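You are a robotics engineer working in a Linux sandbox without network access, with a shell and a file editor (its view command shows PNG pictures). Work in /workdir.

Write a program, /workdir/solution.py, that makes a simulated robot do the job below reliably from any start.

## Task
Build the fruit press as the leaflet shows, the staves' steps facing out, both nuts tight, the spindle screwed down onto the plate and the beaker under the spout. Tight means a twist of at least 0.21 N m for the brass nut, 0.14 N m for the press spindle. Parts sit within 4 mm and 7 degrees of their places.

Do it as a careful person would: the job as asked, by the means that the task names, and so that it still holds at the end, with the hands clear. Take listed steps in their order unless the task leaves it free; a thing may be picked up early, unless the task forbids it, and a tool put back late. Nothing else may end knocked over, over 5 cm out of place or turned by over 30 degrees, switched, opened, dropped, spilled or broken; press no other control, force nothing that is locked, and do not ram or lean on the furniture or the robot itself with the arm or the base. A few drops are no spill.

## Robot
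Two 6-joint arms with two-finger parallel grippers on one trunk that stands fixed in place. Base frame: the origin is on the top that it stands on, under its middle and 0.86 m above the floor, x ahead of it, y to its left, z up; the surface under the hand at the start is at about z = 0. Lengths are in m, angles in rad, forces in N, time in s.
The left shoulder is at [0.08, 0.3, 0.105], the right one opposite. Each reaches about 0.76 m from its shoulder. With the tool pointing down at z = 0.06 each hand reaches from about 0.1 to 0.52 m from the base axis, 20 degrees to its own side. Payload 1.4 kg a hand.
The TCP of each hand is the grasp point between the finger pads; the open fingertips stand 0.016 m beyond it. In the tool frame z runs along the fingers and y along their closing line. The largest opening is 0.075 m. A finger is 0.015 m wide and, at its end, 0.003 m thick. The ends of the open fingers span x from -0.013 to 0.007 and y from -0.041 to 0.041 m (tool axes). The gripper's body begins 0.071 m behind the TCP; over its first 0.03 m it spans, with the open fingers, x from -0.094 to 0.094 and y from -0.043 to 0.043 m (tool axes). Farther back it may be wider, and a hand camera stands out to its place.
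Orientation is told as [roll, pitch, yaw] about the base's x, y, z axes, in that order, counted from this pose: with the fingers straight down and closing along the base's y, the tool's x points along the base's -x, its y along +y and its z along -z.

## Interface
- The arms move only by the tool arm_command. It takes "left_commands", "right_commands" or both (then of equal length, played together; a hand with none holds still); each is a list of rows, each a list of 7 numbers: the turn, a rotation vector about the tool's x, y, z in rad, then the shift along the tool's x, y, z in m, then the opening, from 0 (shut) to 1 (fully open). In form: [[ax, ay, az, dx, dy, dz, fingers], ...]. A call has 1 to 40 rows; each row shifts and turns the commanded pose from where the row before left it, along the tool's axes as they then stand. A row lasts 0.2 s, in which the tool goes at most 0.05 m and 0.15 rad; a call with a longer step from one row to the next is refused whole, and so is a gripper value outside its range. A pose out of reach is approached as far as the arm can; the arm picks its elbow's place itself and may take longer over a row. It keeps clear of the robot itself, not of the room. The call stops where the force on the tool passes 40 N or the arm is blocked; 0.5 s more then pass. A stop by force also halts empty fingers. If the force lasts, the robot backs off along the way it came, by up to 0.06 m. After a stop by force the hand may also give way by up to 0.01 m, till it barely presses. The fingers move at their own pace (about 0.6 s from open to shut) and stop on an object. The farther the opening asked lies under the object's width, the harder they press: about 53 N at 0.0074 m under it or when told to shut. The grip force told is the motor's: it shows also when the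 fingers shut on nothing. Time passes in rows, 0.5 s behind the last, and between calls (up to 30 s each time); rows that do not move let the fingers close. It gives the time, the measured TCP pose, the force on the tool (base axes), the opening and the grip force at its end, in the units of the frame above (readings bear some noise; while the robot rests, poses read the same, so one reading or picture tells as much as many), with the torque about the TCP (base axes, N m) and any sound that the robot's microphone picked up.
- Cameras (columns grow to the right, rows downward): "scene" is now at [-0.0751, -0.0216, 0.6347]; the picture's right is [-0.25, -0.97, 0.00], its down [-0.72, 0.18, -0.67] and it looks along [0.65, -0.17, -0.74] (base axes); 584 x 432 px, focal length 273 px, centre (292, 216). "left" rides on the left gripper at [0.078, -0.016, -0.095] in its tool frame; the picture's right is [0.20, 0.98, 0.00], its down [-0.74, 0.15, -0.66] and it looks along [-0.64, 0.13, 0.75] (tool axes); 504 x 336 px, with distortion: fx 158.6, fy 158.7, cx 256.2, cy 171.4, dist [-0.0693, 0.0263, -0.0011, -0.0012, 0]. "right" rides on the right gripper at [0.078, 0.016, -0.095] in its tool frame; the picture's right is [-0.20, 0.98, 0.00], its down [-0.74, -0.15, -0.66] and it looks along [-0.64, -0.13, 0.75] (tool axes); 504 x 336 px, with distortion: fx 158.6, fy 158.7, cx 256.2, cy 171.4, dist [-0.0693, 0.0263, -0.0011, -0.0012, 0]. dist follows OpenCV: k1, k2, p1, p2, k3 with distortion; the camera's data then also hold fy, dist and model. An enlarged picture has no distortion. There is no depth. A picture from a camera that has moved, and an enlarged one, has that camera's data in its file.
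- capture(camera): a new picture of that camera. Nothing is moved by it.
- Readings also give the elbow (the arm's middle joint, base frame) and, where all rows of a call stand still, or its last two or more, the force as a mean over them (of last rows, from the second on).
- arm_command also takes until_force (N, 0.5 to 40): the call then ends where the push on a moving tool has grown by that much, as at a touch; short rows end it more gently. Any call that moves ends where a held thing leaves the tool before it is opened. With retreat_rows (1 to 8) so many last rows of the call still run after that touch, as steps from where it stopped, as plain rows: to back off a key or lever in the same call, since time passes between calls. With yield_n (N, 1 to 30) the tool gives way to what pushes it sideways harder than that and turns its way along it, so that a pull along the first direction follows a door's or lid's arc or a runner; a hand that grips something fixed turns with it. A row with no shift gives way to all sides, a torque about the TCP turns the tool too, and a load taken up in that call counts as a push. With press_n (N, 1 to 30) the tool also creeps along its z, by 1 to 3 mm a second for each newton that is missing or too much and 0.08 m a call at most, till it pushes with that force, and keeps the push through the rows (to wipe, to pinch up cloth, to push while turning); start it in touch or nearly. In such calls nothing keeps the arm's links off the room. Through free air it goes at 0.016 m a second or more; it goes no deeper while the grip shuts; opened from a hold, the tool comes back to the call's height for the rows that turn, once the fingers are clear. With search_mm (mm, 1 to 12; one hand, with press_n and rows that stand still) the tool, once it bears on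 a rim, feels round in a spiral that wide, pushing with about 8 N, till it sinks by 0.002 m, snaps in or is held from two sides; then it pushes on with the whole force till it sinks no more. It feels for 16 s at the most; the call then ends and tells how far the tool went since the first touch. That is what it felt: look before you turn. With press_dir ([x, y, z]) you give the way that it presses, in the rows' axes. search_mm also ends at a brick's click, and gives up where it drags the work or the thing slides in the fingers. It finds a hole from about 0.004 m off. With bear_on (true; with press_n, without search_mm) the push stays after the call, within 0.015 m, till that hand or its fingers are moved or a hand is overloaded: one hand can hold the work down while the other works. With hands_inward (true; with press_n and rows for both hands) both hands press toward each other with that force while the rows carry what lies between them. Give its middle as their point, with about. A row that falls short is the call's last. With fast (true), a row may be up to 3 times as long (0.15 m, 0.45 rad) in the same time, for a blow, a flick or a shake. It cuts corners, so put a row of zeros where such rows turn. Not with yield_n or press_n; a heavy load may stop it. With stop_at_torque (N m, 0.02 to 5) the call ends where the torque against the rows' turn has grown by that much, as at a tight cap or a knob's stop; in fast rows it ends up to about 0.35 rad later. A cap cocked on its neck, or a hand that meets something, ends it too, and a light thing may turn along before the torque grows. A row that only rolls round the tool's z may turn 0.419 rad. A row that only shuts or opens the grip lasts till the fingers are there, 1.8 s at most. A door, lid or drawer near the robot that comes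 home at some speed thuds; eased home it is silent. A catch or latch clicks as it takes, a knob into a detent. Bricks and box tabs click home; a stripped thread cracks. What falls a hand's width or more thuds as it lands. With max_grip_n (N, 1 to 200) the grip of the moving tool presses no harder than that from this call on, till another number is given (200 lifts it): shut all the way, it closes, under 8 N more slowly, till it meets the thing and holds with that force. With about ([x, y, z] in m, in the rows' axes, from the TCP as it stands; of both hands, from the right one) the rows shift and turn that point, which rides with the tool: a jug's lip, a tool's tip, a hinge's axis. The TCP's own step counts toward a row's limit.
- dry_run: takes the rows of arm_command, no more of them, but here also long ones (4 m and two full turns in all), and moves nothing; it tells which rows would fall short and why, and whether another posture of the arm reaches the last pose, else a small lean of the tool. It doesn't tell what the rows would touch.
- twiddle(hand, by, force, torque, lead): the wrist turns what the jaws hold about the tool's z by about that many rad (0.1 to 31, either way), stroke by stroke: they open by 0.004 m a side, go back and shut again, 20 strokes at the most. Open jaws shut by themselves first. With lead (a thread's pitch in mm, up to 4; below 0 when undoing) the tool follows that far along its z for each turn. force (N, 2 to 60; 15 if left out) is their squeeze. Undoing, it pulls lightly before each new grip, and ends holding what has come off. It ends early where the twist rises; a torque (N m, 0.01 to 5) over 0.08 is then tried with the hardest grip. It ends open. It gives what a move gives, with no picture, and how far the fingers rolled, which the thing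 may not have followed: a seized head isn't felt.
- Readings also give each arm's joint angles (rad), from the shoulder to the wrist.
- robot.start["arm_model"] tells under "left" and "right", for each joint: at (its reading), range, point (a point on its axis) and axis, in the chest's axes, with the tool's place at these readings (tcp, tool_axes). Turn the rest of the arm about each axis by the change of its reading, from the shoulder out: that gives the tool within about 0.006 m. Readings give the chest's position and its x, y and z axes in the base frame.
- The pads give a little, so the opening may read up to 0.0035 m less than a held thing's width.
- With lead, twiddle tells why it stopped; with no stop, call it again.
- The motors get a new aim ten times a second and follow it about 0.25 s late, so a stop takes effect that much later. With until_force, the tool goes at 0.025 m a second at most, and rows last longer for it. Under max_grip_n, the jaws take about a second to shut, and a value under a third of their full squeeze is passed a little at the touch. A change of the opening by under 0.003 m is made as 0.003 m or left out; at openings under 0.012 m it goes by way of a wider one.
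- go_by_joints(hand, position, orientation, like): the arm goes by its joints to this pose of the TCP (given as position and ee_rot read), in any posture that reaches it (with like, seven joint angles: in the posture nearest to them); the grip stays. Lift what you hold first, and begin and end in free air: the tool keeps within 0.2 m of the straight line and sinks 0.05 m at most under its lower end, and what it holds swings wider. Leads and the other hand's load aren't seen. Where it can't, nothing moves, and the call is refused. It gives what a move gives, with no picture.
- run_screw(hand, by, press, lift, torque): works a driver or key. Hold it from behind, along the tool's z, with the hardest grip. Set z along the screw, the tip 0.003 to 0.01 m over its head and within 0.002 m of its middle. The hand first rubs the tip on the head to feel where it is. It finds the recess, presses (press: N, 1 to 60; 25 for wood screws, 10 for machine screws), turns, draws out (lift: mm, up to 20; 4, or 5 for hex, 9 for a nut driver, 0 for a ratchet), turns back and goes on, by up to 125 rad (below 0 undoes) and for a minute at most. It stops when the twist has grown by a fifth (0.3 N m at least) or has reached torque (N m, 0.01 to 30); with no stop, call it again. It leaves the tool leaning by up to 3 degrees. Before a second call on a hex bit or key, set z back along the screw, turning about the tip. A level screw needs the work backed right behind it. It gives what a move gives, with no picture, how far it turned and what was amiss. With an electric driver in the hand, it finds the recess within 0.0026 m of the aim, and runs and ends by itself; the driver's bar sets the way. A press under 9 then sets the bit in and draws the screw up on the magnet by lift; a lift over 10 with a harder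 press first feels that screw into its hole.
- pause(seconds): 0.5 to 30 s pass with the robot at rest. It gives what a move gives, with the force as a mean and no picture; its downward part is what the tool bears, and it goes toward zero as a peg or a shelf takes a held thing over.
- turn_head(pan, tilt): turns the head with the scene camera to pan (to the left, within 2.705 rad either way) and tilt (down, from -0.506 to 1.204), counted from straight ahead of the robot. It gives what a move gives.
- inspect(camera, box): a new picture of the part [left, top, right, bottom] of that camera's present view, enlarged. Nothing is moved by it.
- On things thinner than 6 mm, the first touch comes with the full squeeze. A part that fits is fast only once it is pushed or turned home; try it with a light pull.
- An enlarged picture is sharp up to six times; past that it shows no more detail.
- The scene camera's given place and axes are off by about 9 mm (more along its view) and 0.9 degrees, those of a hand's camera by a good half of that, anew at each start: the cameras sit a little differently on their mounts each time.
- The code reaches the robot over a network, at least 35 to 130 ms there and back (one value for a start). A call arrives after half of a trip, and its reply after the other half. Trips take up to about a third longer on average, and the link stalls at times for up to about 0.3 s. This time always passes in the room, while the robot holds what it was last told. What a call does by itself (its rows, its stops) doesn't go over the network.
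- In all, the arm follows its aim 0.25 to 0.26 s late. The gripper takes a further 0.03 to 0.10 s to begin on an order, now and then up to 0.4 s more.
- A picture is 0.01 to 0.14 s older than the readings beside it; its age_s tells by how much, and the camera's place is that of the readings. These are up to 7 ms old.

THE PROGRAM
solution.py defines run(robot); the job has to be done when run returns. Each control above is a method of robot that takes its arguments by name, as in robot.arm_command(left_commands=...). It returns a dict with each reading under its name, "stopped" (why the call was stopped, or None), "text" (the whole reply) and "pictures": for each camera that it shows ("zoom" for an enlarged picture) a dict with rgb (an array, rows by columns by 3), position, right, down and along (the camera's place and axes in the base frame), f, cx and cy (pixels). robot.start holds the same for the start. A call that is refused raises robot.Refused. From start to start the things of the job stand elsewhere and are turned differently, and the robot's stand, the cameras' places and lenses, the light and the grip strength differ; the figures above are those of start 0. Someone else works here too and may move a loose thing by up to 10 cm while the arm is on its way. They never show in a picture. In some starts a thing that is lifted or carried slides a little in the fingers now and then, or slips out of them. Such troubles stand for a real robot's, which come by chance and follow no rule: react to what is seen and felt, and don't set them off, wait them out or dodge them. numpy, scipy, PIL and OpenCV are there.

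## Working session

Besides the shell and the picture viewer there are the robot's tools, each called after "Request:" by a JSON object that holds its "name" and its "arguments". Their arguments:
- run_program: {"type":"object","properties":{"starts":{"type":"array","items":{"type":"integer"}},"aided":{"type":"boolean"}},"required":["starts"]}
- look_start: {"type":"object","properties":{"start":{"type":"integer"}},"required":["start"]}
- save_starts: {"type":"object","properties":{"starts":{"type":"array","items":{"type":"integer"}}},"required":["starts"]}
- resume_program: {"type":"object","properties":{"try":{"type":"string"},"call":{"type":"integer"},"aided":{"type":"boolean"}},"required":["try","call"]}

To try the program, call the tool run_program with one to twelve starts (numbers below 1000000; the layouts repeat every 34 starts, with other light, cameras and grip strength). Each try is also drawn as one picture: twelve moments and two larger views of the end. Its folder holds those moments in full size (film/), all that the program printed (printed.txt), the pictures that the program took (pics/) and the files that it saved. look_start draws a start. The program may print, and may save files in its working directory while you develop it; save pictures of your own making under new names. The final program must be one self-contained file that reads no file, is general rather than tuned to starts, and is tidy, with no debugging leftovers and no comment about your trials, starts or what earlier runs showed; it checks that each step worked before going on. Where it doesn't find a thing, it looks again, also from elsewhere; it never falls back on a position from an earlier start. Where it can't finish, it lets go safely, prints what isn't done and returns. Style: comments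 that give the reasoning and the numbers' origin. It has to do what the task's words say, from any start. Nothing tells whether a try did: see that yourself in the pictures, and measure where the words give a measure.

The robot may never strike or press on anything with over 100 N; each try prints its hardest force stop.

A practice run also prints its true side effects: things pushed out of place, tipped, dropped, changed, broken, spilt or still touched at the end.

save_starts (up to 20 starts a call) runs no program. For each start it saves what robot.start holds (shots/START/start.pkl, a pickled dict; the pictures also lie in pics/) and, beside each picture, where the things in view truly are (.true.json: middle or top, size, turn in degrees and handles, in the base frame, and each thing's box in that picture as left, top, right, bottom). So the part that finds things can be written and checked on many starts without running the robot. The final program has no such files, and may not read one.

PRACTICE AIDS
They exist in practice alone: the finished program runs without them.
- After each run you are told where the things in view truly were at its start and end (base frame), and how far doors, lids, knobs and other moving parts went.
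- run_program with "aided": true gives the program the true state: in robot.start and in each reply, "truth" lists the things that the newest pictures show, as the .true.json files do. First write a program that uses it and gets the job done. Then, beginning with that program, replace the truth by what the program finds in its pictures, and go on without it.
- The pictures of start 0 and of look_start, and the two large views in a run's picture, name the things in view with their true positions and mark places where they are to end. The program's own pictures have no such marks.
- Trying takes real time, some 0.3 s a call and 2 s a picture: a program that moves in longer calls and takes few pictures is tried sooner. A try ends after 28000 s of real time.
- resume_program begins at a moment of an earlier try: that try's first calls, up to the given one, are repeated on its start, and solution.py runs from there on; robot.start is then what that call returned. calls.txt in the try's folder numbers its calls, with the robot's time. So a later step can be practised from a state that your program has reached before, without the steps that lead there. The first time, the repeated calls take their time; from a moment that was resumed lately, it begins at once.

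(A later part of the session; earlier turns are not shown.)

View /workdir/v/a.png

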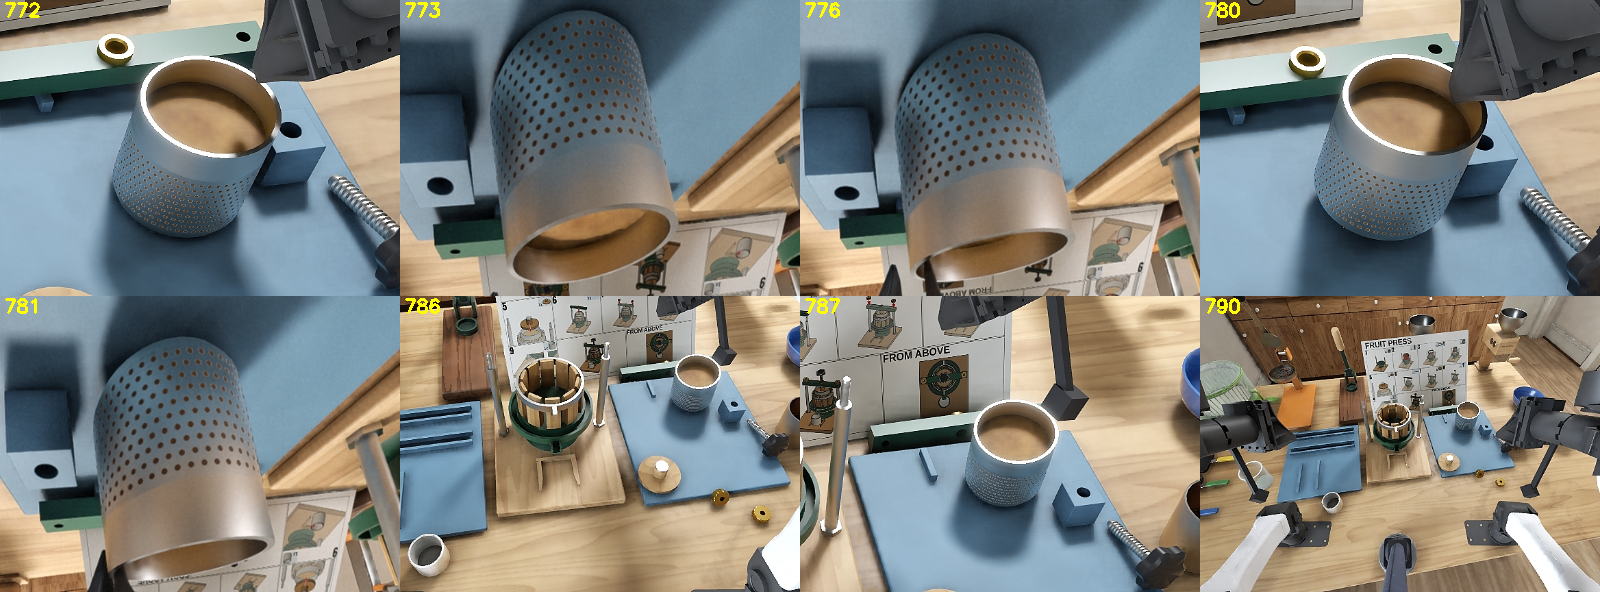

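View /workdir/v/b.png

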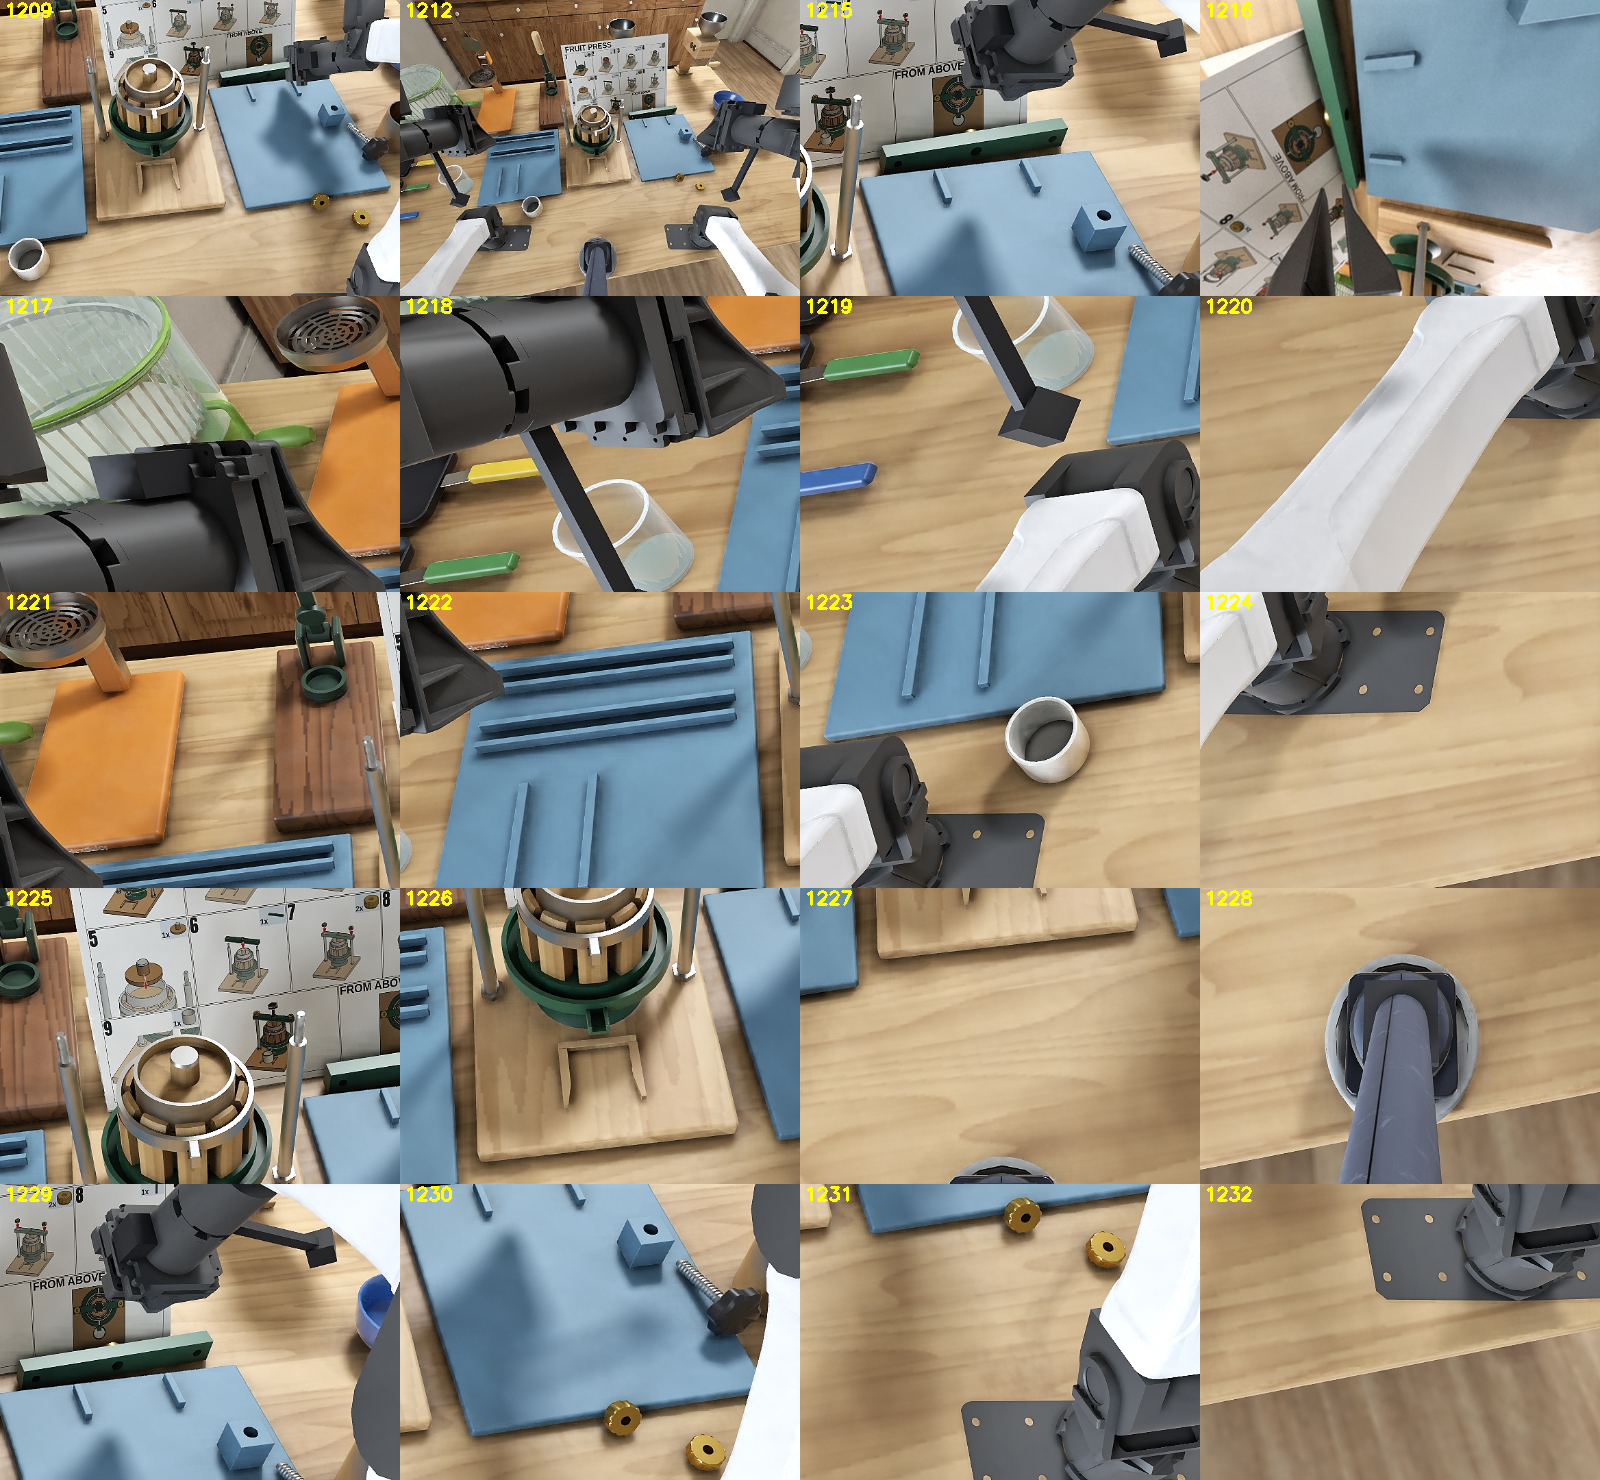

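```bash
cd /workdir && cat src/f_bench.py src/h_eyes.py
```

```text
# ---------------------------------------------------------------- finding the things

# The ways in which a part can rest: which of its directions points down, and after how many
# degrees about the upright it looks the same again (0: always). The spindle leans on knob and tip.
UPRIGHT = (0, 0, -1)
RESTS = {"stave": [(UPRIGHT, 360), ((1, 0, 0), 360), ((-1, 0, 0), 360), ((0, 1, 0), 360), ((0, -1, 0), 360)],
         "hoop": [(UPRIGHT, 180)],
         "sieve": [(UPRIGHT, 0), ((1, 0, 0), 360)],
         "plate": [(UPRIGHT, 0), ((0.67, 0, 0.74), 360)],
         "beam": [(UPRIGHT, 180), ((1, 0, 0), 360)],
         "nut": [(UPRIGHT, 0), ((1, 0, 0), 360), ((0, 0, 1), 0)],
         "spindle": [((*polar(0.968, roll), -0.25), 360) for roll in (0, 30)] + [((0, 0, 1), 60)],
         "beaker": [(UPRIGHT, 0), ((1, 0, 0), 360)]}
# A nut may also stand propped against a mat's edge.
USUAL_RESTS = {"nut": [*RESTS["nut"][:2], ((1, 0, -0.9), 360)], "spindle": RESTS["spindle"]}
# An outline that lies on its thing has an edge under 0.5 to 0.9 of its length, a misplaced one under 0.3.
SEEN, WELL_SEEN = 0.35, 0.58
# Clutter is easily taken for the outlines of these, so they have to show a further sign.
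SIGNS = {"nut": View.brass, "spindle": View.thread, "stave": View.wood, "beam": View.paint}
LEANS = np.array([(0, 0)] + [polar(np.tan(a * DEG), d) for a in (4, 8, 12, 16, 21, 27) for d in range(0, 360, 20)])


def level(turn_degrees, shift_mm):
    """The spread of a thing that stands flat on something known."""
    return spread((0, 0, turn_degrees), (shift_mm, shift_mm, 0))


def resting(down):
    """The turn that makes this direction of a part point down."""
    down = unit(np.array(down, float))
    return pose(turn(unit(np.cross(down, -UP) + [1e-9, 0, 0]) * np.arccos(-down[2])))


def sign(thing, view, poses):
    return SIGNS[thing.name](view, poses) if thing.name in SIGNS else np.ones(len(poses))


def likeness(thing, views):
    """1 where any of the views shows the thing's sign at least half clearly, down to 0 where none does."""
    return min(2 * max(sign(thing, view, (inv(view.camera.pose) @ thing.pose)[None])[0] for view in views), 1)


class Bench:
    """The things on the bench and the cameras that see them."""

    def __init__(self, robot):
        self.robot, self.belief = robot, Belief()
        belief = self.belief
        self.arms = {hand: Arm(belief, hand, robot.start) for hand in SIDE}
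        self.head = Frame(belief, None, camera_pose(robot.start["pictures"]["scene"]), np.zeros(6))
        self.cameras = {"scene": self.head, **{hand: arm.camera for hand, arm in self.arms.items()}}
        self.stand = Thing(belief, "stand", stand_shape())
        self.mats = [Thing(belief, "mat", mat_shape(side), 1, 2.5) for side in SIDE]
        stave, nut = stave_shape(), nut_shape()
        self.staves = [Thing(belief, "stave", stave) for _ in range(10)]
        self.hoop = Thing(belief, "hoop", hoop_shape(), 2)
        self.sieve = Thing(belief, "sieve", sieve_shape(), ROUND)
        self.plate = Thing(belief, "plate", plate_shape(), ROUND)
        self.beam = Thing(belief, "beam", beam_shape(), 2)
        self.nuts = [Thing(belief, "nut", nut, ROUND, 1.3) for _ in range(2)]
        self.spindle = Thing(belief, "spindle", spindle_shape(), 6, 1.5)
        self.beaker = Thing(belief, "beaker", beaker_shape(), ROUND)
        self.parts = [*self.staves, self.hoop, self.sieve, self.plate, self.beam, self.beaker, self.spindle, *self.nuts]
        self.fixed = [self.stand, *self.mats]
        self.first_view = self.latest_view = None

    def scenery(self, berth=0):
        return [(surroundings_shape(berth), self.mats[0].pose)] * self.mats[0].found + [(trunk_shape(berth), np.eye(4))]

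    def heights(self):
        """A map of what things can rest on, in squares of 2 mm from x = 0 and y = -0.8 m on."""
        top = np.zeros((800, 400), np.float32)
        layers = [(apply(thing.pose, solid.corners), solid) for thing in self.fixed + self.parts
                  if thing.found and (thing in self.fixed or thing.parent in self.fixed) for solid in thing.shape.solids]
        layers += [(apply(self.mats[0].pose, board.corners), board) for board in surroundings_shape(0).solids[:2]]
        for corners, solid in sorted(layers, key=lambda layer: layer[0][:, 2].max()):
            outline = cv2.convexHull(np.rint((corners[:, :2] + [0, 0.8]) / (2 * MM)).astype(np.int32))
            cv2.drawContours(top, [outline], 0, float(corners[:, 2].max()), 2 if solid.bore > 0.02 else -1)
        return lambda p: top[np.rint(p[..., 1] / (2 * MM) + 400).astype(int).clip(0, 799),
                             np.rint(p[..., 0] / (2 * MM)).astype(int).clip(0, 399)]

    @staticmethod
    def settled(thing, poses, height_at):
        """The poses let down onto what is under them, leaning so that their middle lies lowest."""
        middle, edges = thing.shape.middle(), thing.shape.edges
        low = np.r_[edges[edges[:, 6] == 0, :3], thing.shape.solids[0].corners] - middle
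        heights = low @ poses[0, 2, :3]
        low = low[heights < heights.min() + min(0.3 * np.ptp(heights), 6 * MM)]
        low = low[::1 + len(low) // 40] @ np.swapaxes(poses[:, :3, :3], 1, 2)
        centres = poses[:, :3, :] @ np.r_[middle, 1]
        ground = height_at(low + centres[:, None])
        needed = ((ground - low[..., 2])[..., None] - low[..., :2] @ LEANS.T).max(1)
        lean = LEANS[(needed + 0.002 * norm(LEANS, axis=1)).argmin(1)] * (np.ptp(ground, axis=1) > MM)[:, None]
        centres[:, 2] = needed.min(1)
        return pose(turn(np.c_[lean[:, 1], -lean[:, 0], 0 * lean[:, 0]]) @ poses[:, :3, :3], centres) @ shift(*-middle)

    def in_sight(self, points, eyes, ignored):
        """For each eye, which of the points no solid hides."""
        seen = np.ones((len(eyes), len(points)), bool)
        for shape, T in [solid for frame in self.belief.frames if frame not in ignored for solid in frame.solids()]:
            local = apply(inv(T), points)
            seen &= [~shape.hides(local, eye) for eye in apply(inv(T), eyes)]
        return seen

    def open_to(self, view, thing, places):
        """The places that nothing hides, and behind which nothing shows that looks like the thing."""
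        eye = view.camera.pose[:3, 3]
        decoys = {"nut": [(self.beam, BUSH_HEIGHT, 22), (self.sieve, MASH_HEIGHT, 48), *((nut, 8, 16) for nut in self.nuts)],
                  "stave": [(stave, height, 14) for stave in self.staves for height in (25, 42, 60)]}
        for part, height, radius in decoys.get(thing.name, ()):
            if part.found:
                decoy = Balls(np.r_[apply(part.pose, UP * height * MM), radius * MM][None])
                places = places[~decoy.hides(2 * places - eye, eye)]
        return places[self.in_sight(places, [eye], [part for part in self.parts if part.parent is thing])[0]]

    def candidates(self, thing, views, rests, area, step, height_at, yaws=None):
        """The poses in the area at which the views show most of the thing's outline."""
        middle, radius, low, high = thing.shape.middle(), thing.shape.radius(), area.min(0), area.max(0)
        grid = np.mgrid[low[0]:high[0]:step, low[1]:high[1]:step, 0:1].reshape(3, -1).T
        grid[:, 2] = height_at(grid)
        grid = grid[clearance(np.c_[grid + 0.02 * UP, 0 * grid[:, 0]][:, None], self.scenery(), MM) > -0.03]
        # The grain of the bench mimics staves, but none can have come to lie where the head sees no change.
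        news = grid
        if thing in self.staves:
            news = grid[self.latest_view.differs(self.first_view, apply(inv(self.head.pose), grid + 0.01 * UP))]
        scored = []
        for down, period in rests:
            lying = resting(down) @ shift(*-middle)
            raised = -UP * min(apply(lying, solid.corners)[:, 2].min() for solid in thing.shape.solids)
            count = int(period * DEG * radius / (1.5 * step)) + 1
            for view in views:
                back, places = inv(view.camera.pose), raised + (news if view.camera is self.head else grid)
                here = self.open_to(view, thing, places[view.holds(apply(back, places))])
                for yaw in (np.arange(count) * period * DEG / count if yaws is None else yaws) if len(here) else ():
                    turned = rot_z(yaw) @ lying
                    poses = pose(back[:3, :3] @ turned[:3, :3], apply(back, here + turned[:3, 3]))
                    poses = poses[sign(thing, view, poses) > 0.35]
                    if len(poses):
                        central = pose(poses[0, :3, :3], poses[:, :3, 3].mean(0))
                        outline = Outline(view, thing.shape, central, [(thing.shape, central)], 0, whole=True)
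                        poses = poses[np.argsort(-outline.scores(poses, 0.7 * step, 17))[:len(poses) // 12 + 20]]
                        score = outline.scores(poses, 0.7 * step) * sign(thing, view, poses)
                        scored += [(score[i], view.camera.pose @ poses[i]) for i in np.argsort(-score)[:40]]
        best = []
        for _, T in sorted(scored, key=lambda pair: -pair[0])[:600]:
            if len(best) < 8 and all(abs(apply(T, thing.shape.corners()) - apply(B, thing.shape.corners())).max()
                                     > 0.6 * radius for B in best):
                best.append(T)
        return best

    def best_fit(self, thing, views, guesses, faith=1.0):
        """Keep the guess, a pose with its spread, that fits best; gives how well."""
        before, best = self.belief.saved(), (0.0, self.belief.saved())
        for T, sigma in guesses:
            thing.put(None, T, np.zeros(6))
            thing.loosen(sigma, pivot=apply(T, thing.shape.middle()))
            support, length = self.belief.fit(views, [thing], faith).get(thing, (0, 0))
            if thing in self.staves:
                support = min(support, 1.2 * self.belief.weakest(views, thing))
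            score = support * length / (length + 5) * likeness(thing, views)
            if score > best[0] and self.has_room(thing):
                best = score, self.belief.saved()
            self.belief.restore(before)
        thing.found = best[0] > SEEN
        self.belief.restore(best[1] if thing.found else before)
        return best[0]

    def has_room(self, thing):
        """False where it would lie inside another thing, or is that thing itself."""
        points = apply(thing.pose, thing.shape.edges[:, :3] * 0.9 + 0.1 * thing.shape.middle())
        others = [(other.shape, other.pose) for other in self.fixed + self.parts if other.found and other is not thing]
        gaps = clearance(np.c_[points, 0 * points[:, 0]][:, None], others + self.scenery(), MM)
        stand = apply(inv(thing.pose) @ self.stand.pose, self.stand.shape.edges[:, :3])
        around_post = thing in self.staves and np.sum(thing.shape.distance(stand, 0 * stand[:, 0], MM) < -4 * MM) > 3
        if np.mean(gaps < -0.4 * MM) > 0.4 or np.mean(gaps < -2.5 * MM) > 0.1 or around_post:
            return False
        return not any(
            other.found and other is not thing and norm(other.corners().mean(0) - points.mean(0)) < 0.013
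            for other in self.parts if other.name == thing.name)

    def guesses(self, thing, views, rests, area):
        """The best candidates, each let down onto what is under it, with its spread."""
        height_at, rng = self.heights(), self.belief.rng
        step, middle = np.clip(thing.shape.radius() / 10, 3 * MM, 5 * MM), thing.shape.middle()
        guesses = []
        for T in self.candidates(thing, views, rests, area, step, height_at)[:8 if thing.name in SIGNS else 4]:
            T = T @ shift(*middle)
            view = max(views, key=lambda v: -norm(v.pixels((inv(v.camera.pose) @ T)[:3, 3]) - v.size / 2))
            back = inv(view.camera.pose)
            for sigma, slack in ((spread((0, 0, 6), 5), 2 * MM), (spread((0, 0, 2), 1.5), MM)):
                tries = nudged(T, rng.normal(size=(250, 6)) * sigma)
                poses = back @ self.settled(thing, tries @ shift(*-middle), height_at)
                outline = Outline(view, thing.shape, poses[0], [(thing.shape, poses[0])], 0, whole=True)
                score = outline.scores(poses, slack) * (0.3 + sign(thing, view, poses)).clip(0, 1)
                T = tries[score.argmax()]
            rest = view.camera.pose @ poses[score.argmax()]
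            if abs(rest[2, :3]).max() > 0.9999:
                guesses.append((rest, spread((2, 2, 4), (3, 3, 1))))
            elif thing not in self.nuts or np.ptp(height_at(cloud(T[:3, 3], 0.012))) > MM:
                guesses.append((rest, spread(8, (5, 5, 3))))
        return guesses

    def search(self, thing, views, area, hints=()):
        """Find a part that rests anywhere among the points of the area, or sticks near one of the hinted poses.
        The odd ways of lying are easily mistaken, so they are only thought of after a fall."""
        before, rests = self.belief.saved(), RESTS[thing.name]
        guesses = [(T, spread((3, 3, 8), (2, 2, 5))) for T in hints]
        for some in (USUAL_RESTS.get(thing.name, rests[:1]), rests):
            self.belief.restore(before)
            thing.found = False
            guesses += self.guesses(thing, views, some, area)
            score = self.best_fit(thing, views, guesses)
            if not thing.fell and (score > WELL_SEEN or thing not in self.staves):
                break
        return score

    def find_stand(self, view):
        self.stand.found = False
        guesses = self.candidates(self.stand, [view], [(UPRIGHT, 0)], np.array([(0.2, -0.35), (0.6, 0.35)]), 7 * MM,
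                                  lambda p: 0, np.arange(-40, 41, 5) * DEG)
        return self.best_fit(self.stand, [view], [(T, level(4, 30)) for T in guesses[:3]], 0.005) > SEEN

    def find_mat(self, views, mat, side, racked):
        """Try a mat, with the parts racked on it, at several places on that side of the stand."""
        before, tries = self.belief.saved(), []
        for ahead in (0.04, 0.015, 0.065, -0.01, 0.09):
            mat.put(self.stand, shift(ahead, side * 0.272), spread((0, 0, 1.5), (10, 6, 0)), self.stand.pose[:3, :3])
            mat.hand_to(None)
            for part, place in racked.items():
                part.put(mat, place, level(0.7, 0.7))
            fits = [self.belief.fit(views, [mat, *racked], faith) for faith in (0.001, 0.02)][-1]
            supports, lengths = np.reshape(list(fits.values()), (-1, 2)).T
            tries.append((supports @ lengths / (lengths.sum() + 20), self.belief.saved()))
            self.belief.restore(before)
        self.belief.restore(max(tries, key=lambda pair: pair[0])[1])

    def find_mats(self, views):
        """The stand lies between two mats. The staves stand between rails; hoop and beam lie on ledges."""
        left, right = self.mats
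        self.belief.fit(views, [self.stand], 0.02)
        self.find_mat(views, left, 1, {stave: shift((i // 5 - 0.5) * 0.067, (2 - i % 5) * 0.052, MAT_TOP * MM)
< truncated lines 242-273 >
...hat holds the points; None where it sees few of them."""
        lens, camera = self.robot.start["pictures"][name], self.cameras[name].pose
        size = np.array(lens["rgb"].shape[1::-1])
        points = np.r_[points, (points + points.mean(0)) / 2]
        local = apply(inv(camera), points)
        flat = local[:, :2] / np.maximum(local[:, 2:], 0.001)
        k1, k2 = lens.get("dist", (0, 0))[:2]
        r2 = (flat ** 2).sum(1, keepdims=True)
        uv = flat * (1 + k1 * r2 + k2 * r2 ** 2) * lens["f"] + [lens["cx"], lens["cy"]]
        seen = (r2[:, 0] < 3.5) & ((uv > 0) & (uv < size)).all(1) & self.in_sight(points, [camera[:3, 3]], things)[0]
        if seen.mean() < 0.2:
            return None
        low, high = uv[r2[:, 0] < 5].min(0).clip(0, size), uv[r2[:, 0] < 5].max(0).clip(0, size)
        half = size / 2 * np.clip(((high - low + 6) / size).max(), 1 / 6, 1)
        middle = np.clip((low + high) / 2, half, size - half)
        return np.rint(np.r_[middle - half, middle + half] if framed else np.r_[low, high])

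    def views_of(self, points, things, names=None):
        boxes = {name: self.box_around(name, points, things) for name in names or self.cameras}
        return [self.picture(name, box) for name, box in boxes.items() if box is not None]

    def unsettle(self, thing, times):
        """Allow for a thing's having been pushed or rolled a little, or having slid between the fingers."""
        if isinstance(thing.parent, Arm):
            pinch = thing.parent.pose @ PINCH
            thing.loosen(times * spread((0.6, 2.5, 0.6), (1.5, 0.3, 1.5)), pinch[:3, :3], pinch[:3, 3])
        elif thing in self.nuts and thing in self.seats:
            thing.loosen(times * spread(0.2, (0.15, 0.15, 1)))
        else:
            thing.loosen(times * (level(1, 3) if thing in self.fixed else spread((1, 1, 2), (2.5, 2.5, 1))))
        if thing is self.spindle and not thing.parent:
            thing.loosen(times * spread((0, 0, 6), 0), thing.pose[:3, :3])

    def shows(self, thing, views, fits, trust=0.5):
        """How well it fits; the less of it is in view, the more that is taken on trust.
        A loose nut's outline is so vague that it would fit the grain of the bench, too."""
        support, length = fits.get(thing, (0, 0))
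        if length and thing in self.nuts and not thing.parent:
            support *= likeness(thing, views)
        return (support * length + trust * 20) / (length + 20)

    def trace(self, views, thing):
        """Lay a thing's outline roughly onto the views, farther afield if need be; gives how well it fits."""
        before, best = self.belief.saved(), (-1.0, None)
        for times in (0, 1, 3):
            self.unsettle(thing, times)
            for arm in self.arms.values():
                arm.strain(min(3 * times, 4))
            support = self.shows(thing, views, self.belief.fit(views, [thing], 0.05), 0.5 - times / 6) - 0.035 * np.sqrt(times)
            if support > best[0] and (times < 3 or self.has_room(thing)):
                best = support, self.belief.saved()
            self.belief.restore(before)
            if best[0] > WELL_SEEN:
                break
        self.belief.restore(best[1])
        return best[0]

    def confirm(self, views, wanted, others=()):
        """Fit the things to the views. Gives those of the wanted that are not where they should be;
        if there are any, nothing is learnt."""
        before = self.belief.saved()
        missing = [thing for thing in wanted if self.trace(views, thing) < SEEN]
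        if missing:
            self.belief.restore(before)
        else:
            self.belief.fit(views, [*wanted, *others])
        return missing

    def watch(self, wanted, points, names=None):
        """Look closely at the points, to place the wanted things and their neighbours exactly."""
        middle = points.mean(0)
        others = [thing for thing in self.belief.frames if isinstance(thing, Thing) and thing.found
                  and thing not in wanted and thing.roughness < 2
                  and norm(thing.corners().mean(0) - middle) < thing.shape.radius() + 0.05]
        missing = self.confirm(self.views_of(points, wanted, names), wanted, others)
        if missing:
            wider = np.concatenate([points] + [thing.corners() for thing in missing])
            missing = self.confirm(self.views_of(middle + 1.3 * (wider - middle), wanted), wanted, others)
        if missing:
            self.lost += missing
            raise Trouble("the %s is not where it should be" % missing[0].name)

    def lookouts(self, arm, point, near, far, margin, slant=1.0):
        """Clear postures in which the hand's camera sees the point beyond its fingertips or, as it
        must close to the arm's own foot, to one side of them."""
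        rng = self.belief.rng
        for aside, count in ((0, 2500), (0.6, 10000)):
            heading, roll = rng.uniform(-np.pi, np.pi, (2, count))
            eyes = (shift(*point) @ rot_z(heading) @ rot_y(rng.uniform(0.1, slant, count)) @ FINGERS_DOWN @ rot_z(roll)
                    @ pose(place=-UP * rng.uniform(near, far, (count, 1)))
                    @ rot_x(rng.uniform(-aside, aside, count)) @ rot_y(rng.uniform(0.2, 0.35, count)))
            tools = eyes @ shift(*-arm.mount[:3, 3])
            q = arm.posture_for(tools[tools[:, 2, 3] > OVER_ALL])
            q = q[(freedom(q) > 0.12) & (q[:, 1] > PARK[1]) & (abs(q[:, 0]) < 1.4)][:80]
            if len(q):
                q = q[self.room(arm, q, arm.width, self.obstacles(arm), margin, True) >= margin]
            if len(q) > 2:
                break
        return q

    def attend(self, arm, point, near=0.15, slant=1.45, other=None):
        """Bring an idle hand's camera to where it sees the point from another side than the other
        camera does, which is the head's unless given. False where there is no room for that."""
        postures = self.lookouts(arm, point, near, near + 0.12, 0.04, slant)
        if len(postures):
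            eyes = (arm.frames_at(postures)[6] @ arm.mount)[:, :3, 3]
            around = [thing for thing in self.parts if norm(thing.corners().mean(0) - point) < 0.01]
            seen = self.in_sight(cloud(point, 0.015), eyes, [arm, *arm.fingers.values(), *around]).mean(1)
            across = norm(np.cross(unit(eyes - point), unit((other or self.head).pose[:3, 3] - point)), axis=1)
            effort = norm(eyes - point, axis=1) * (3 + norm(postures - arm.posture, axis=1))
            self.travel(arm, postures[(seen ** 2 * (across + 0.1) / np.sqrt(effort)).argmax()], 0.03)
        return len(postures) > 0

    def survey(self):
        """Raise both arms out of the head's view and find the stand, the mats and the larger parts."""
        for arm in self.arms.values():
            raised = np.array([arm.posture[0], -0.2, 1.7, 1.2, np.pi / 2, 0])
            self.send(arm, self.paced(arm, [arm.posture, raised, PARK]))
        for pan, tilt in ((0.0, 0.95), (0.15, 0.85), (-0.15, 1.05)):
            self.take_in(self.ask("turn_head", pan=pan, tilt=tilt))
            picture = self.ask("capture", camera="scene")["pictures"]["scene"]
            told = camera_pose(picture)
            self.head.put(None, told, spread(1.2, (8, 8, 14)), told[:3, :3])
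            self.first_view = self.latest_view = View(picture, self.head)
            if self.find_stand(self.first_view):
                break
        else:
            raise Trouble("the stand is not to be seen")
        views = self.sweep("scene", self.work_area())
        self.find_mats(views)
        for part in (self.sieve, self.plate, self.beaker):
            self.search(part, views, self.work_area())

    def work_area(self, after_fall=False):
        """The mats and some room round them; what falls may bounce or roll 10 cm farther."""
        return apply(self.stand.pose, cloud((-0.1, 0, 0.04), np.r_[np.add((0.27, 0.47), 0.1 * after_fall), 0.04]))

    def sweep(self, name, points):
        """Enlarged pictures that cover the points, overlapping by about the size of a part."""
        box = self.box_around(name, points, self.belief.frames, False)
        if box is None:
            return []
        size = np.array(self.robot.start["pictures"][name]["rgb"].shape[1::-1])
        tile, overlap = (size // 4, 34) if name == "scene" else (size // 3, 45)
        counts = np.ceil((box[2:] - box[:2] - tile).clip(0) / (tile - overlap)).astype(int) + 1
        places = [(np.arange(n) - (n - 1) / 2) for n in counts]
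        corners = (box[:2] + box[2:] - tile) / 2 + np.array(list(itertools.product(*places))) * (tile - overlap)
        return [self.picture(name, np.r_[corner, corner + tile]) for corner in corners.clip(0, size - tile)]

    def calibrate(self, arm):
        """Learn the errors of the arm and its camera by looking at the stand from unlike postures."""
        ring = apply(self.stand.pose, cloud((0, 0, RING_TOP * MM), np.array([0.08, 0.08, 0.03])))
        nearby = [part for part in self.parts if part.found and part.roughness == 1
                  and (inv(self.stand.pose) @ part.pose)[1, 3] * SIDE[arm.hand] > 0]
        visited, good = [PARK], 0
        self.park(self.other(arm))
        for _ in range(12):
            margin = 0.035 if good > 1 else 0.07
            postures = self.lookouts(arm, ring.mean(0), 0.2, 0.36, margin)
            if not len(postures):
                continue
            novelty = cdist(postures * [2, 2, 2, 1.5, 1.5, 0.8], np.array(visited) * [2, 2, 2, 1.5, 1.5, 0.8])
            visited.append(postures[(novelty.min(1) - 0.35 * novelty[:, -1]).argmax()])
            arm.opening = (0.02, 0.05)[good % 2]
            self.travel(arm, visited[-1], margin)
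            if not self.confirm(self.views_of(cloud(ring.mean(0), 0.09) if good < 2 else ring, self.belief.frames,
                                              [arm.hand]), [self.stand]):
                good += 1
                if good < 6:
                    things, points = nearby, np.concatenate([part.corners() for part in nearby])
                else:
                    things, points = list(arm.fingers.values()), cloud(arm.pose[:3, 3], 0.03)
                self.confirm(self.views_of(points, things, [arm.hand]), [], things)
                if good == 7:
                    return
        raise Trouble("the %s hand's camera does not make out the stand" % arm.hand)

    def review(self, wanted, hints=()):
        """See that what is loose still lies where it did, and find again what does not."""
        known = [thing for thing in [self.stand, *self.parts]
                 if thing.found and thing not in self.seats and not isinstance(thing.parent, Arm)]
        views = self.views_of(np.concatenate([thing.corners() for thing in known]), self.belief.frames, ["scene"])
        before = self.belief.saved()
        fits = self.belief.fit(views, known)
        self.belief.restore(before)
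        missing = self.lost + wanted[:not any(thing.found for thing in wanted)]
        for thing in known:
            if thing not in missing and self.shows(thing, views, fits) < SEEN:
                closer = self.views_of(cloud(thing.corners().mean(0), thing.shape.radius()), [thing], ["scene"])
                missing += self.confirm(closer, [thing])
        if missing:
            self.find(list(dict.fromkeys(missing)), hints)
        self.lost = []
        if not any(thing.found for thing in wanted):
            wanted[0].fell = True
            raise Trouble("the %s is nowhere to be seen" % wanted[0].name)

    def nearest_arm(self, point):
        return min((arm for arm in self.arms.values() if not arm.held), key=lambda arm: norm(shoulder(arm.hand) - point))

    def find(self, things, hints=(), looks=25):
        """Look for the things where they last were, then with the head's camera and then, place by
        place, with the hands' cameras. What is part of the press moves with the stand."""
        for arm in self.arms.values():
            self.park(arm)
        self.latest_view = View(self.ask("capture", camera="scene")["pictures"]["scene"], self.head)
        if self.stand in things and self.confirm(self.views_of(self.stand.corners(), self.belief.frames), [self.stand]):
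            if not self.find_stand(self.latest_view):
                raise Trouble("the stand is not to be seen")
            self.watch([self.stand], self.stand.corners())
        last = {thing: (thing if thing.pose[:3, 3].any() else self.mats[thing is not self.beaker]).corners().mean(0)
                for thing in things if thing in self.parts and thing not in self.seats}
        for thing in last:
            thing.found = thing.found and self.examine(thing, [thing.pose])
        holder = [self.mats[1].pose @ shift(HOLDER[0] * MM, HOLDER[1] * MM, MAT_TOP * MM) @ rot_z(a * DEG)
                  for a in (0, 20, 40)]
        hints = {thing: [*hints, *holder * (thing is self.spindle)] for thing in last}
        stops = apply(self.mats[0].pose, np.mgrid[-0.335:0.165:5j, -0.72:0.18:8j, 0.02:1].reshape(3, -1).T)
        stops = list(stops[clearance(np.pad(stops, ((0, 0), (0, 1)))[:, None], self.scenery(), MM) > -0.015])
        area, name = self.work_area(any(thing.fell for thing in last)), "scene"
        for _ in range(looks):
            views = self.sweep(name, area) if not all(thing.found for thing in last) else []
            for thing in [t for t in last if not t.found and views and self.search(t, views, area, hints[t]) > SEEN]:
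                thing.found = self.examine(thing, hints[thing])
                if not thing.found:
                    thing.value = shift(*last[thing] - thing.shape.middle())
            missing = [place for thing, place in last.items() if not thing.found]
            if not missing or not stops:
                return
            stop = stops.pop(cdist(stops, missing).min(1).argmin())
            arm = self.nearest_arm(stop)
            self.park(self.other(arm))
            self.attend(arm, stop, 0.22, 0.7)
            area, name = cloud(stop, np.array([0.09, 0.09, 0.01])), arm.hand

    def examine(self, thing, hints):
        """Make sure of a find, and of the way it lies, by looking at it closely from two sides."""
        point, radius = thing.corners().mean(0), thing.shape.radius()
        arm = self.nearest_arm(point)
        self.park(self.other(arm))
        self.attend(arm, point, 0.2, 0.7)
        views = self.views_of(cloud(point, radius), [thing], ["scene", arm.hand])
        # The small parts often lie where a shoulder half hides them from the head.
        least, choices = (SEEN, (views, views[1:])) if thing.roughness > 1 else (0.45, (views,))
        if not any(some and self.search(thing, some, cloud(point, 0.025), hints) > least for some in choices):
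            return False
        self.attend(arm, point, 0.2, 1.0, arm.camera)
        return not self.confirm(self.views_of(thing.corners(), [thing], [arm.hand]), [thing])
```

```bash
cd /workdir && sed -n 238,250p src/f_bench.py && grep -n "def put" -A12 src/e_world.py | head -50 && grep -n "def loosen" -A10 src/e_world.py && grep -n "def spread" -A5 src/*.py && ls exp && ls shots | tr '\n' ' ' && ls -t exp/*.py | head -4 | xargs -I{} sh -c 'echo "## {}"; cat {}'
```

```text
        """The stand lies between two mats. The staves stand between rails; hoop and beam lie on ledges."""
        left, right = self.mats
        self.belief.fit(views, [self.stand], 0.02)
        self.find_mat(views, left, 1, {stave: shift((i // 5 - 0.5) * 0.067, (2 - i % 5) * 0.052, MAT_TOP * MM)
                                       for i, stave in enumerate(self.staves)})
        self.find_mat(views, right, -1, {self.beam: shift(0.0335, 0, 0.022)})
        self.hoop.put(left, shift(-0.1465, 0.04, 0.02), level(2, 1.5))
        self.belief.fit(views, [self.hoop], 0.02)
        return self.belief.fit(views, [thing for thing in self.fixed + self.parts if thing.found])


190:    def put(self, parent, local, sigma, axes=np.eye(3)):
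191-        self.parent, self.value = parent, local
192-        self.belief.P[self.where] = self.belief.P[:, self.where] = 0
193-        self.loosen(sigma, axes)
194-
195-    def hand_to(self, parent):
196-        """From now on it rides with that parent."""
197-        F = np.eye(len(self.belief.P))
198-        F[self.where] = self.jacobian_from(parent)
199-        self.belief.P = F @ self.belief.P @ F.T
200-        self.parent, self.value = parent, inv(parent.pose) @ self.pose if parent else self.pose
201-
202-
--
217:    def put(self, parent, local, sigma, axes=np.eye(3)):
218-        super().put(parent, local, sigma, axes)
219-        self.found = True
220-
221-    def solids(self):
222-        return [(self.shape, self.pose)] if self.found else []
223-
224-    def corners(self):
225-        return apply(self.pose, self.shape.corners())
226-
227-
228-# A joint truly stands at its reading plus an offset, a sag for each N m of weight on it, its
229-# backlash (taken up by the weight, or else by the last move) and some play that changes as it moves.
184:    def loosen(self, sigma, axes=np.eye(3), pivot=None):
185-        """It may have moved by so much about and along axes through a pivot, all in the base frame."""
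186-        R = both(axes) if pivot is None else carried(both(axes), self.pose[:3, 3] - pivot)
187-        R = both(self.parent.pose[:3, :3].T) @ R if self.parent else R
188-        self.belief.P[self.where, self.where] += R @ np.diag(np.square(sigma)) @ R.T
189-
190-    def put(self, parent, local, sigma, axes=np.eye(3)):
191-        self.parent, self.value = parent, local
192-        self.belief.P[self.where] = self.belief.P[:, self.where] = 0
193-        self.loosen(sigma, axes)
194-
src/e_world.py:6:def spread(turn_degrees, shift_mm):
src/e_world.py-7-    """Standard deviations of a nudge; each of the two is one number or three."""
src/e_world.py-8-    return np.r_[np.broadcast_to(turn_degrees, 3) * DEG, np.broadcast_to(shift_mm, 3) * MM]
src/e_world.py-9-
src/e_world.py-10-
src/e_world.py-11-def carried(J, lever):
drop.py
dry.py
e1.py
e2.py
e3.py
e4.py
e5.py
full.py
m1.py
m2.py
m3.py
nut.py
0 1 10 11 12 13 14 15 2 3 4 43 5 6 7 8 ## exp/nut.py

@wrap(Planner, 'best_move')
def _(old, self, thing, holds, places, worth=None):
    return Move(0.0, None, None, None, False) if worth is None else old(self, thing, holds, places, worth)
def run(robot):
    j = Job(robot); j.prepare()
    seat = shift(0, POST_Y * MM, (POST_TOP + BEAM_HEIGHT) * MM); mouth = shift(z=THREADS['nut'].length)
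    for t in j.nuts:
        _N.clear()
        try:
            print(np.round(t.pose[:2, 3] * 1e3), round(lean_of(t.pose) / DEG), end=' ')
            j.persist(j.advance, [t], seat, [shift(z=ABOVE) @ mouth, mouth], None); j.persist(j.review, [t])
            print(''.join(_N), np.round(t.pose[:3, 3] * 1e3), round(lean_of(t.pose) / DEG))
        except Trouble as e: print('FAIL', e); j.withdraw()
    mark('end')
## exp/drop.py

_R = np.random.default_rng(); _V = [0]
@wrap(Motion, 'travel')
def _(old, self, arm, posture, margin=0.018):
    if arm.held and _V[0] and not np.isnan(posture).any():
        _V[0] = 0; self.rise(arm); aims = self.paced(arm, self.route(arm, posture, margin))
        self.send(arm, aims[:1 + int(_R.uniform(0.05, 0.75) * len(aims))]); w = arm.width
        note('DROP', arm.held.name, (inv(self.stand.pose) @ arm.held.pose)[:3, 3] * 1e3); _N.append('v')
        with contextlib.suppress(Trouble): self.send(arm, [w + 0.008, w + 0.008, w + 0.008])
        self.send(arm, [0.0]); raise Trouble('dropped')
    return old(self, arm, posture, margin)
@wrap(Job, 'install')
def _(old, self, things, seat, *a):
    n = things[0].name; _V[0] = n != 'sieve' and (n != 'stave' or len(self.seats) in (2, 7))
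    try: return old(self, things, seat, *a)
    except Trouble as e:
        print('FAIL', ''.join(_N), e, end='; '); note('FAIL', e); self.withdraw(); self.lost = []
        return things[0]
@wrap(Screws, 'screw_down')
def _(old, self, t, seat): pass
@wrap(Job, 'check')
def _(old, self): pass
## exp/dry.py

def run(robot):
    rng = np.random.default_rng(int(abs(robot.start['pictures']['scene']['position'][0]) * 1e7)); out = []; tr = [(trunk_shape(), np.eye(4))]; t0 = _time.time()
    for h in ('right', 'left'):
        n = 30000; s = SIDE[h]
        T = pose(place=rng.uniform((0.06, -0.12, 0.02), (0.28, 0.5, 0.2), (n, 3)) * [1, s, 1]) @ rot_z(rng.uniform(0, 7, n)) @ rot_y(rng.uniform(0, 1.3, n)) @ FINGERS_DOWN @ rot_z(rng.uniform(0, 7, n))
        q = inverse(h, T); ok = joint_room(q) > 0.06; T, q = T[ok][:4000], q[ok][:4000]; m = 0
        for A, p in zip(T, q):
            F = links(h, p); b = np.r_[moved_balls(A, hand_balls(h, .04)), arm_balls(F)[1:]]
            g = clearance(b + [0, 0, 1, 0], [(tr[0][0], shift(z=1))], .1)
            if (b[:, 2] - b[:, 3]).min() < 0 or not -0.005 < g < 0.08: continue
            step = inv(read_pose(robot.start, h)) @ A
            try: r = robot.dry_run(**{h + '_commands': [np.r_[turn_of(step[:3, :3]), step[:3, 3], .55].tolist()]})
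            except robot.Refused as e: r = dict(text='REFUSED %s' % e)
            out.append((h, A, p, g, {k: v for k, v in r.items() if k != 'pictures'})); m += 1
            if m > 450 or _time.time() - t0 > (130 if h == 'right' else 260): break
    _pk.dump(out, open('dry.pkl', 'wb')); print(len(out), round(_time.time() - t0))
## exp/full.py

for _n in 'fit_staves fit_hoop fit_nuts fit_spindle'.split():
    @wrap(Job, _n)
    def _(old, self):
        try: old(self)
        except Trouble as e: print('FAIL', e); self.withdraw()
_full = run
def run(robot):
    _full(robot); mark('end')
```

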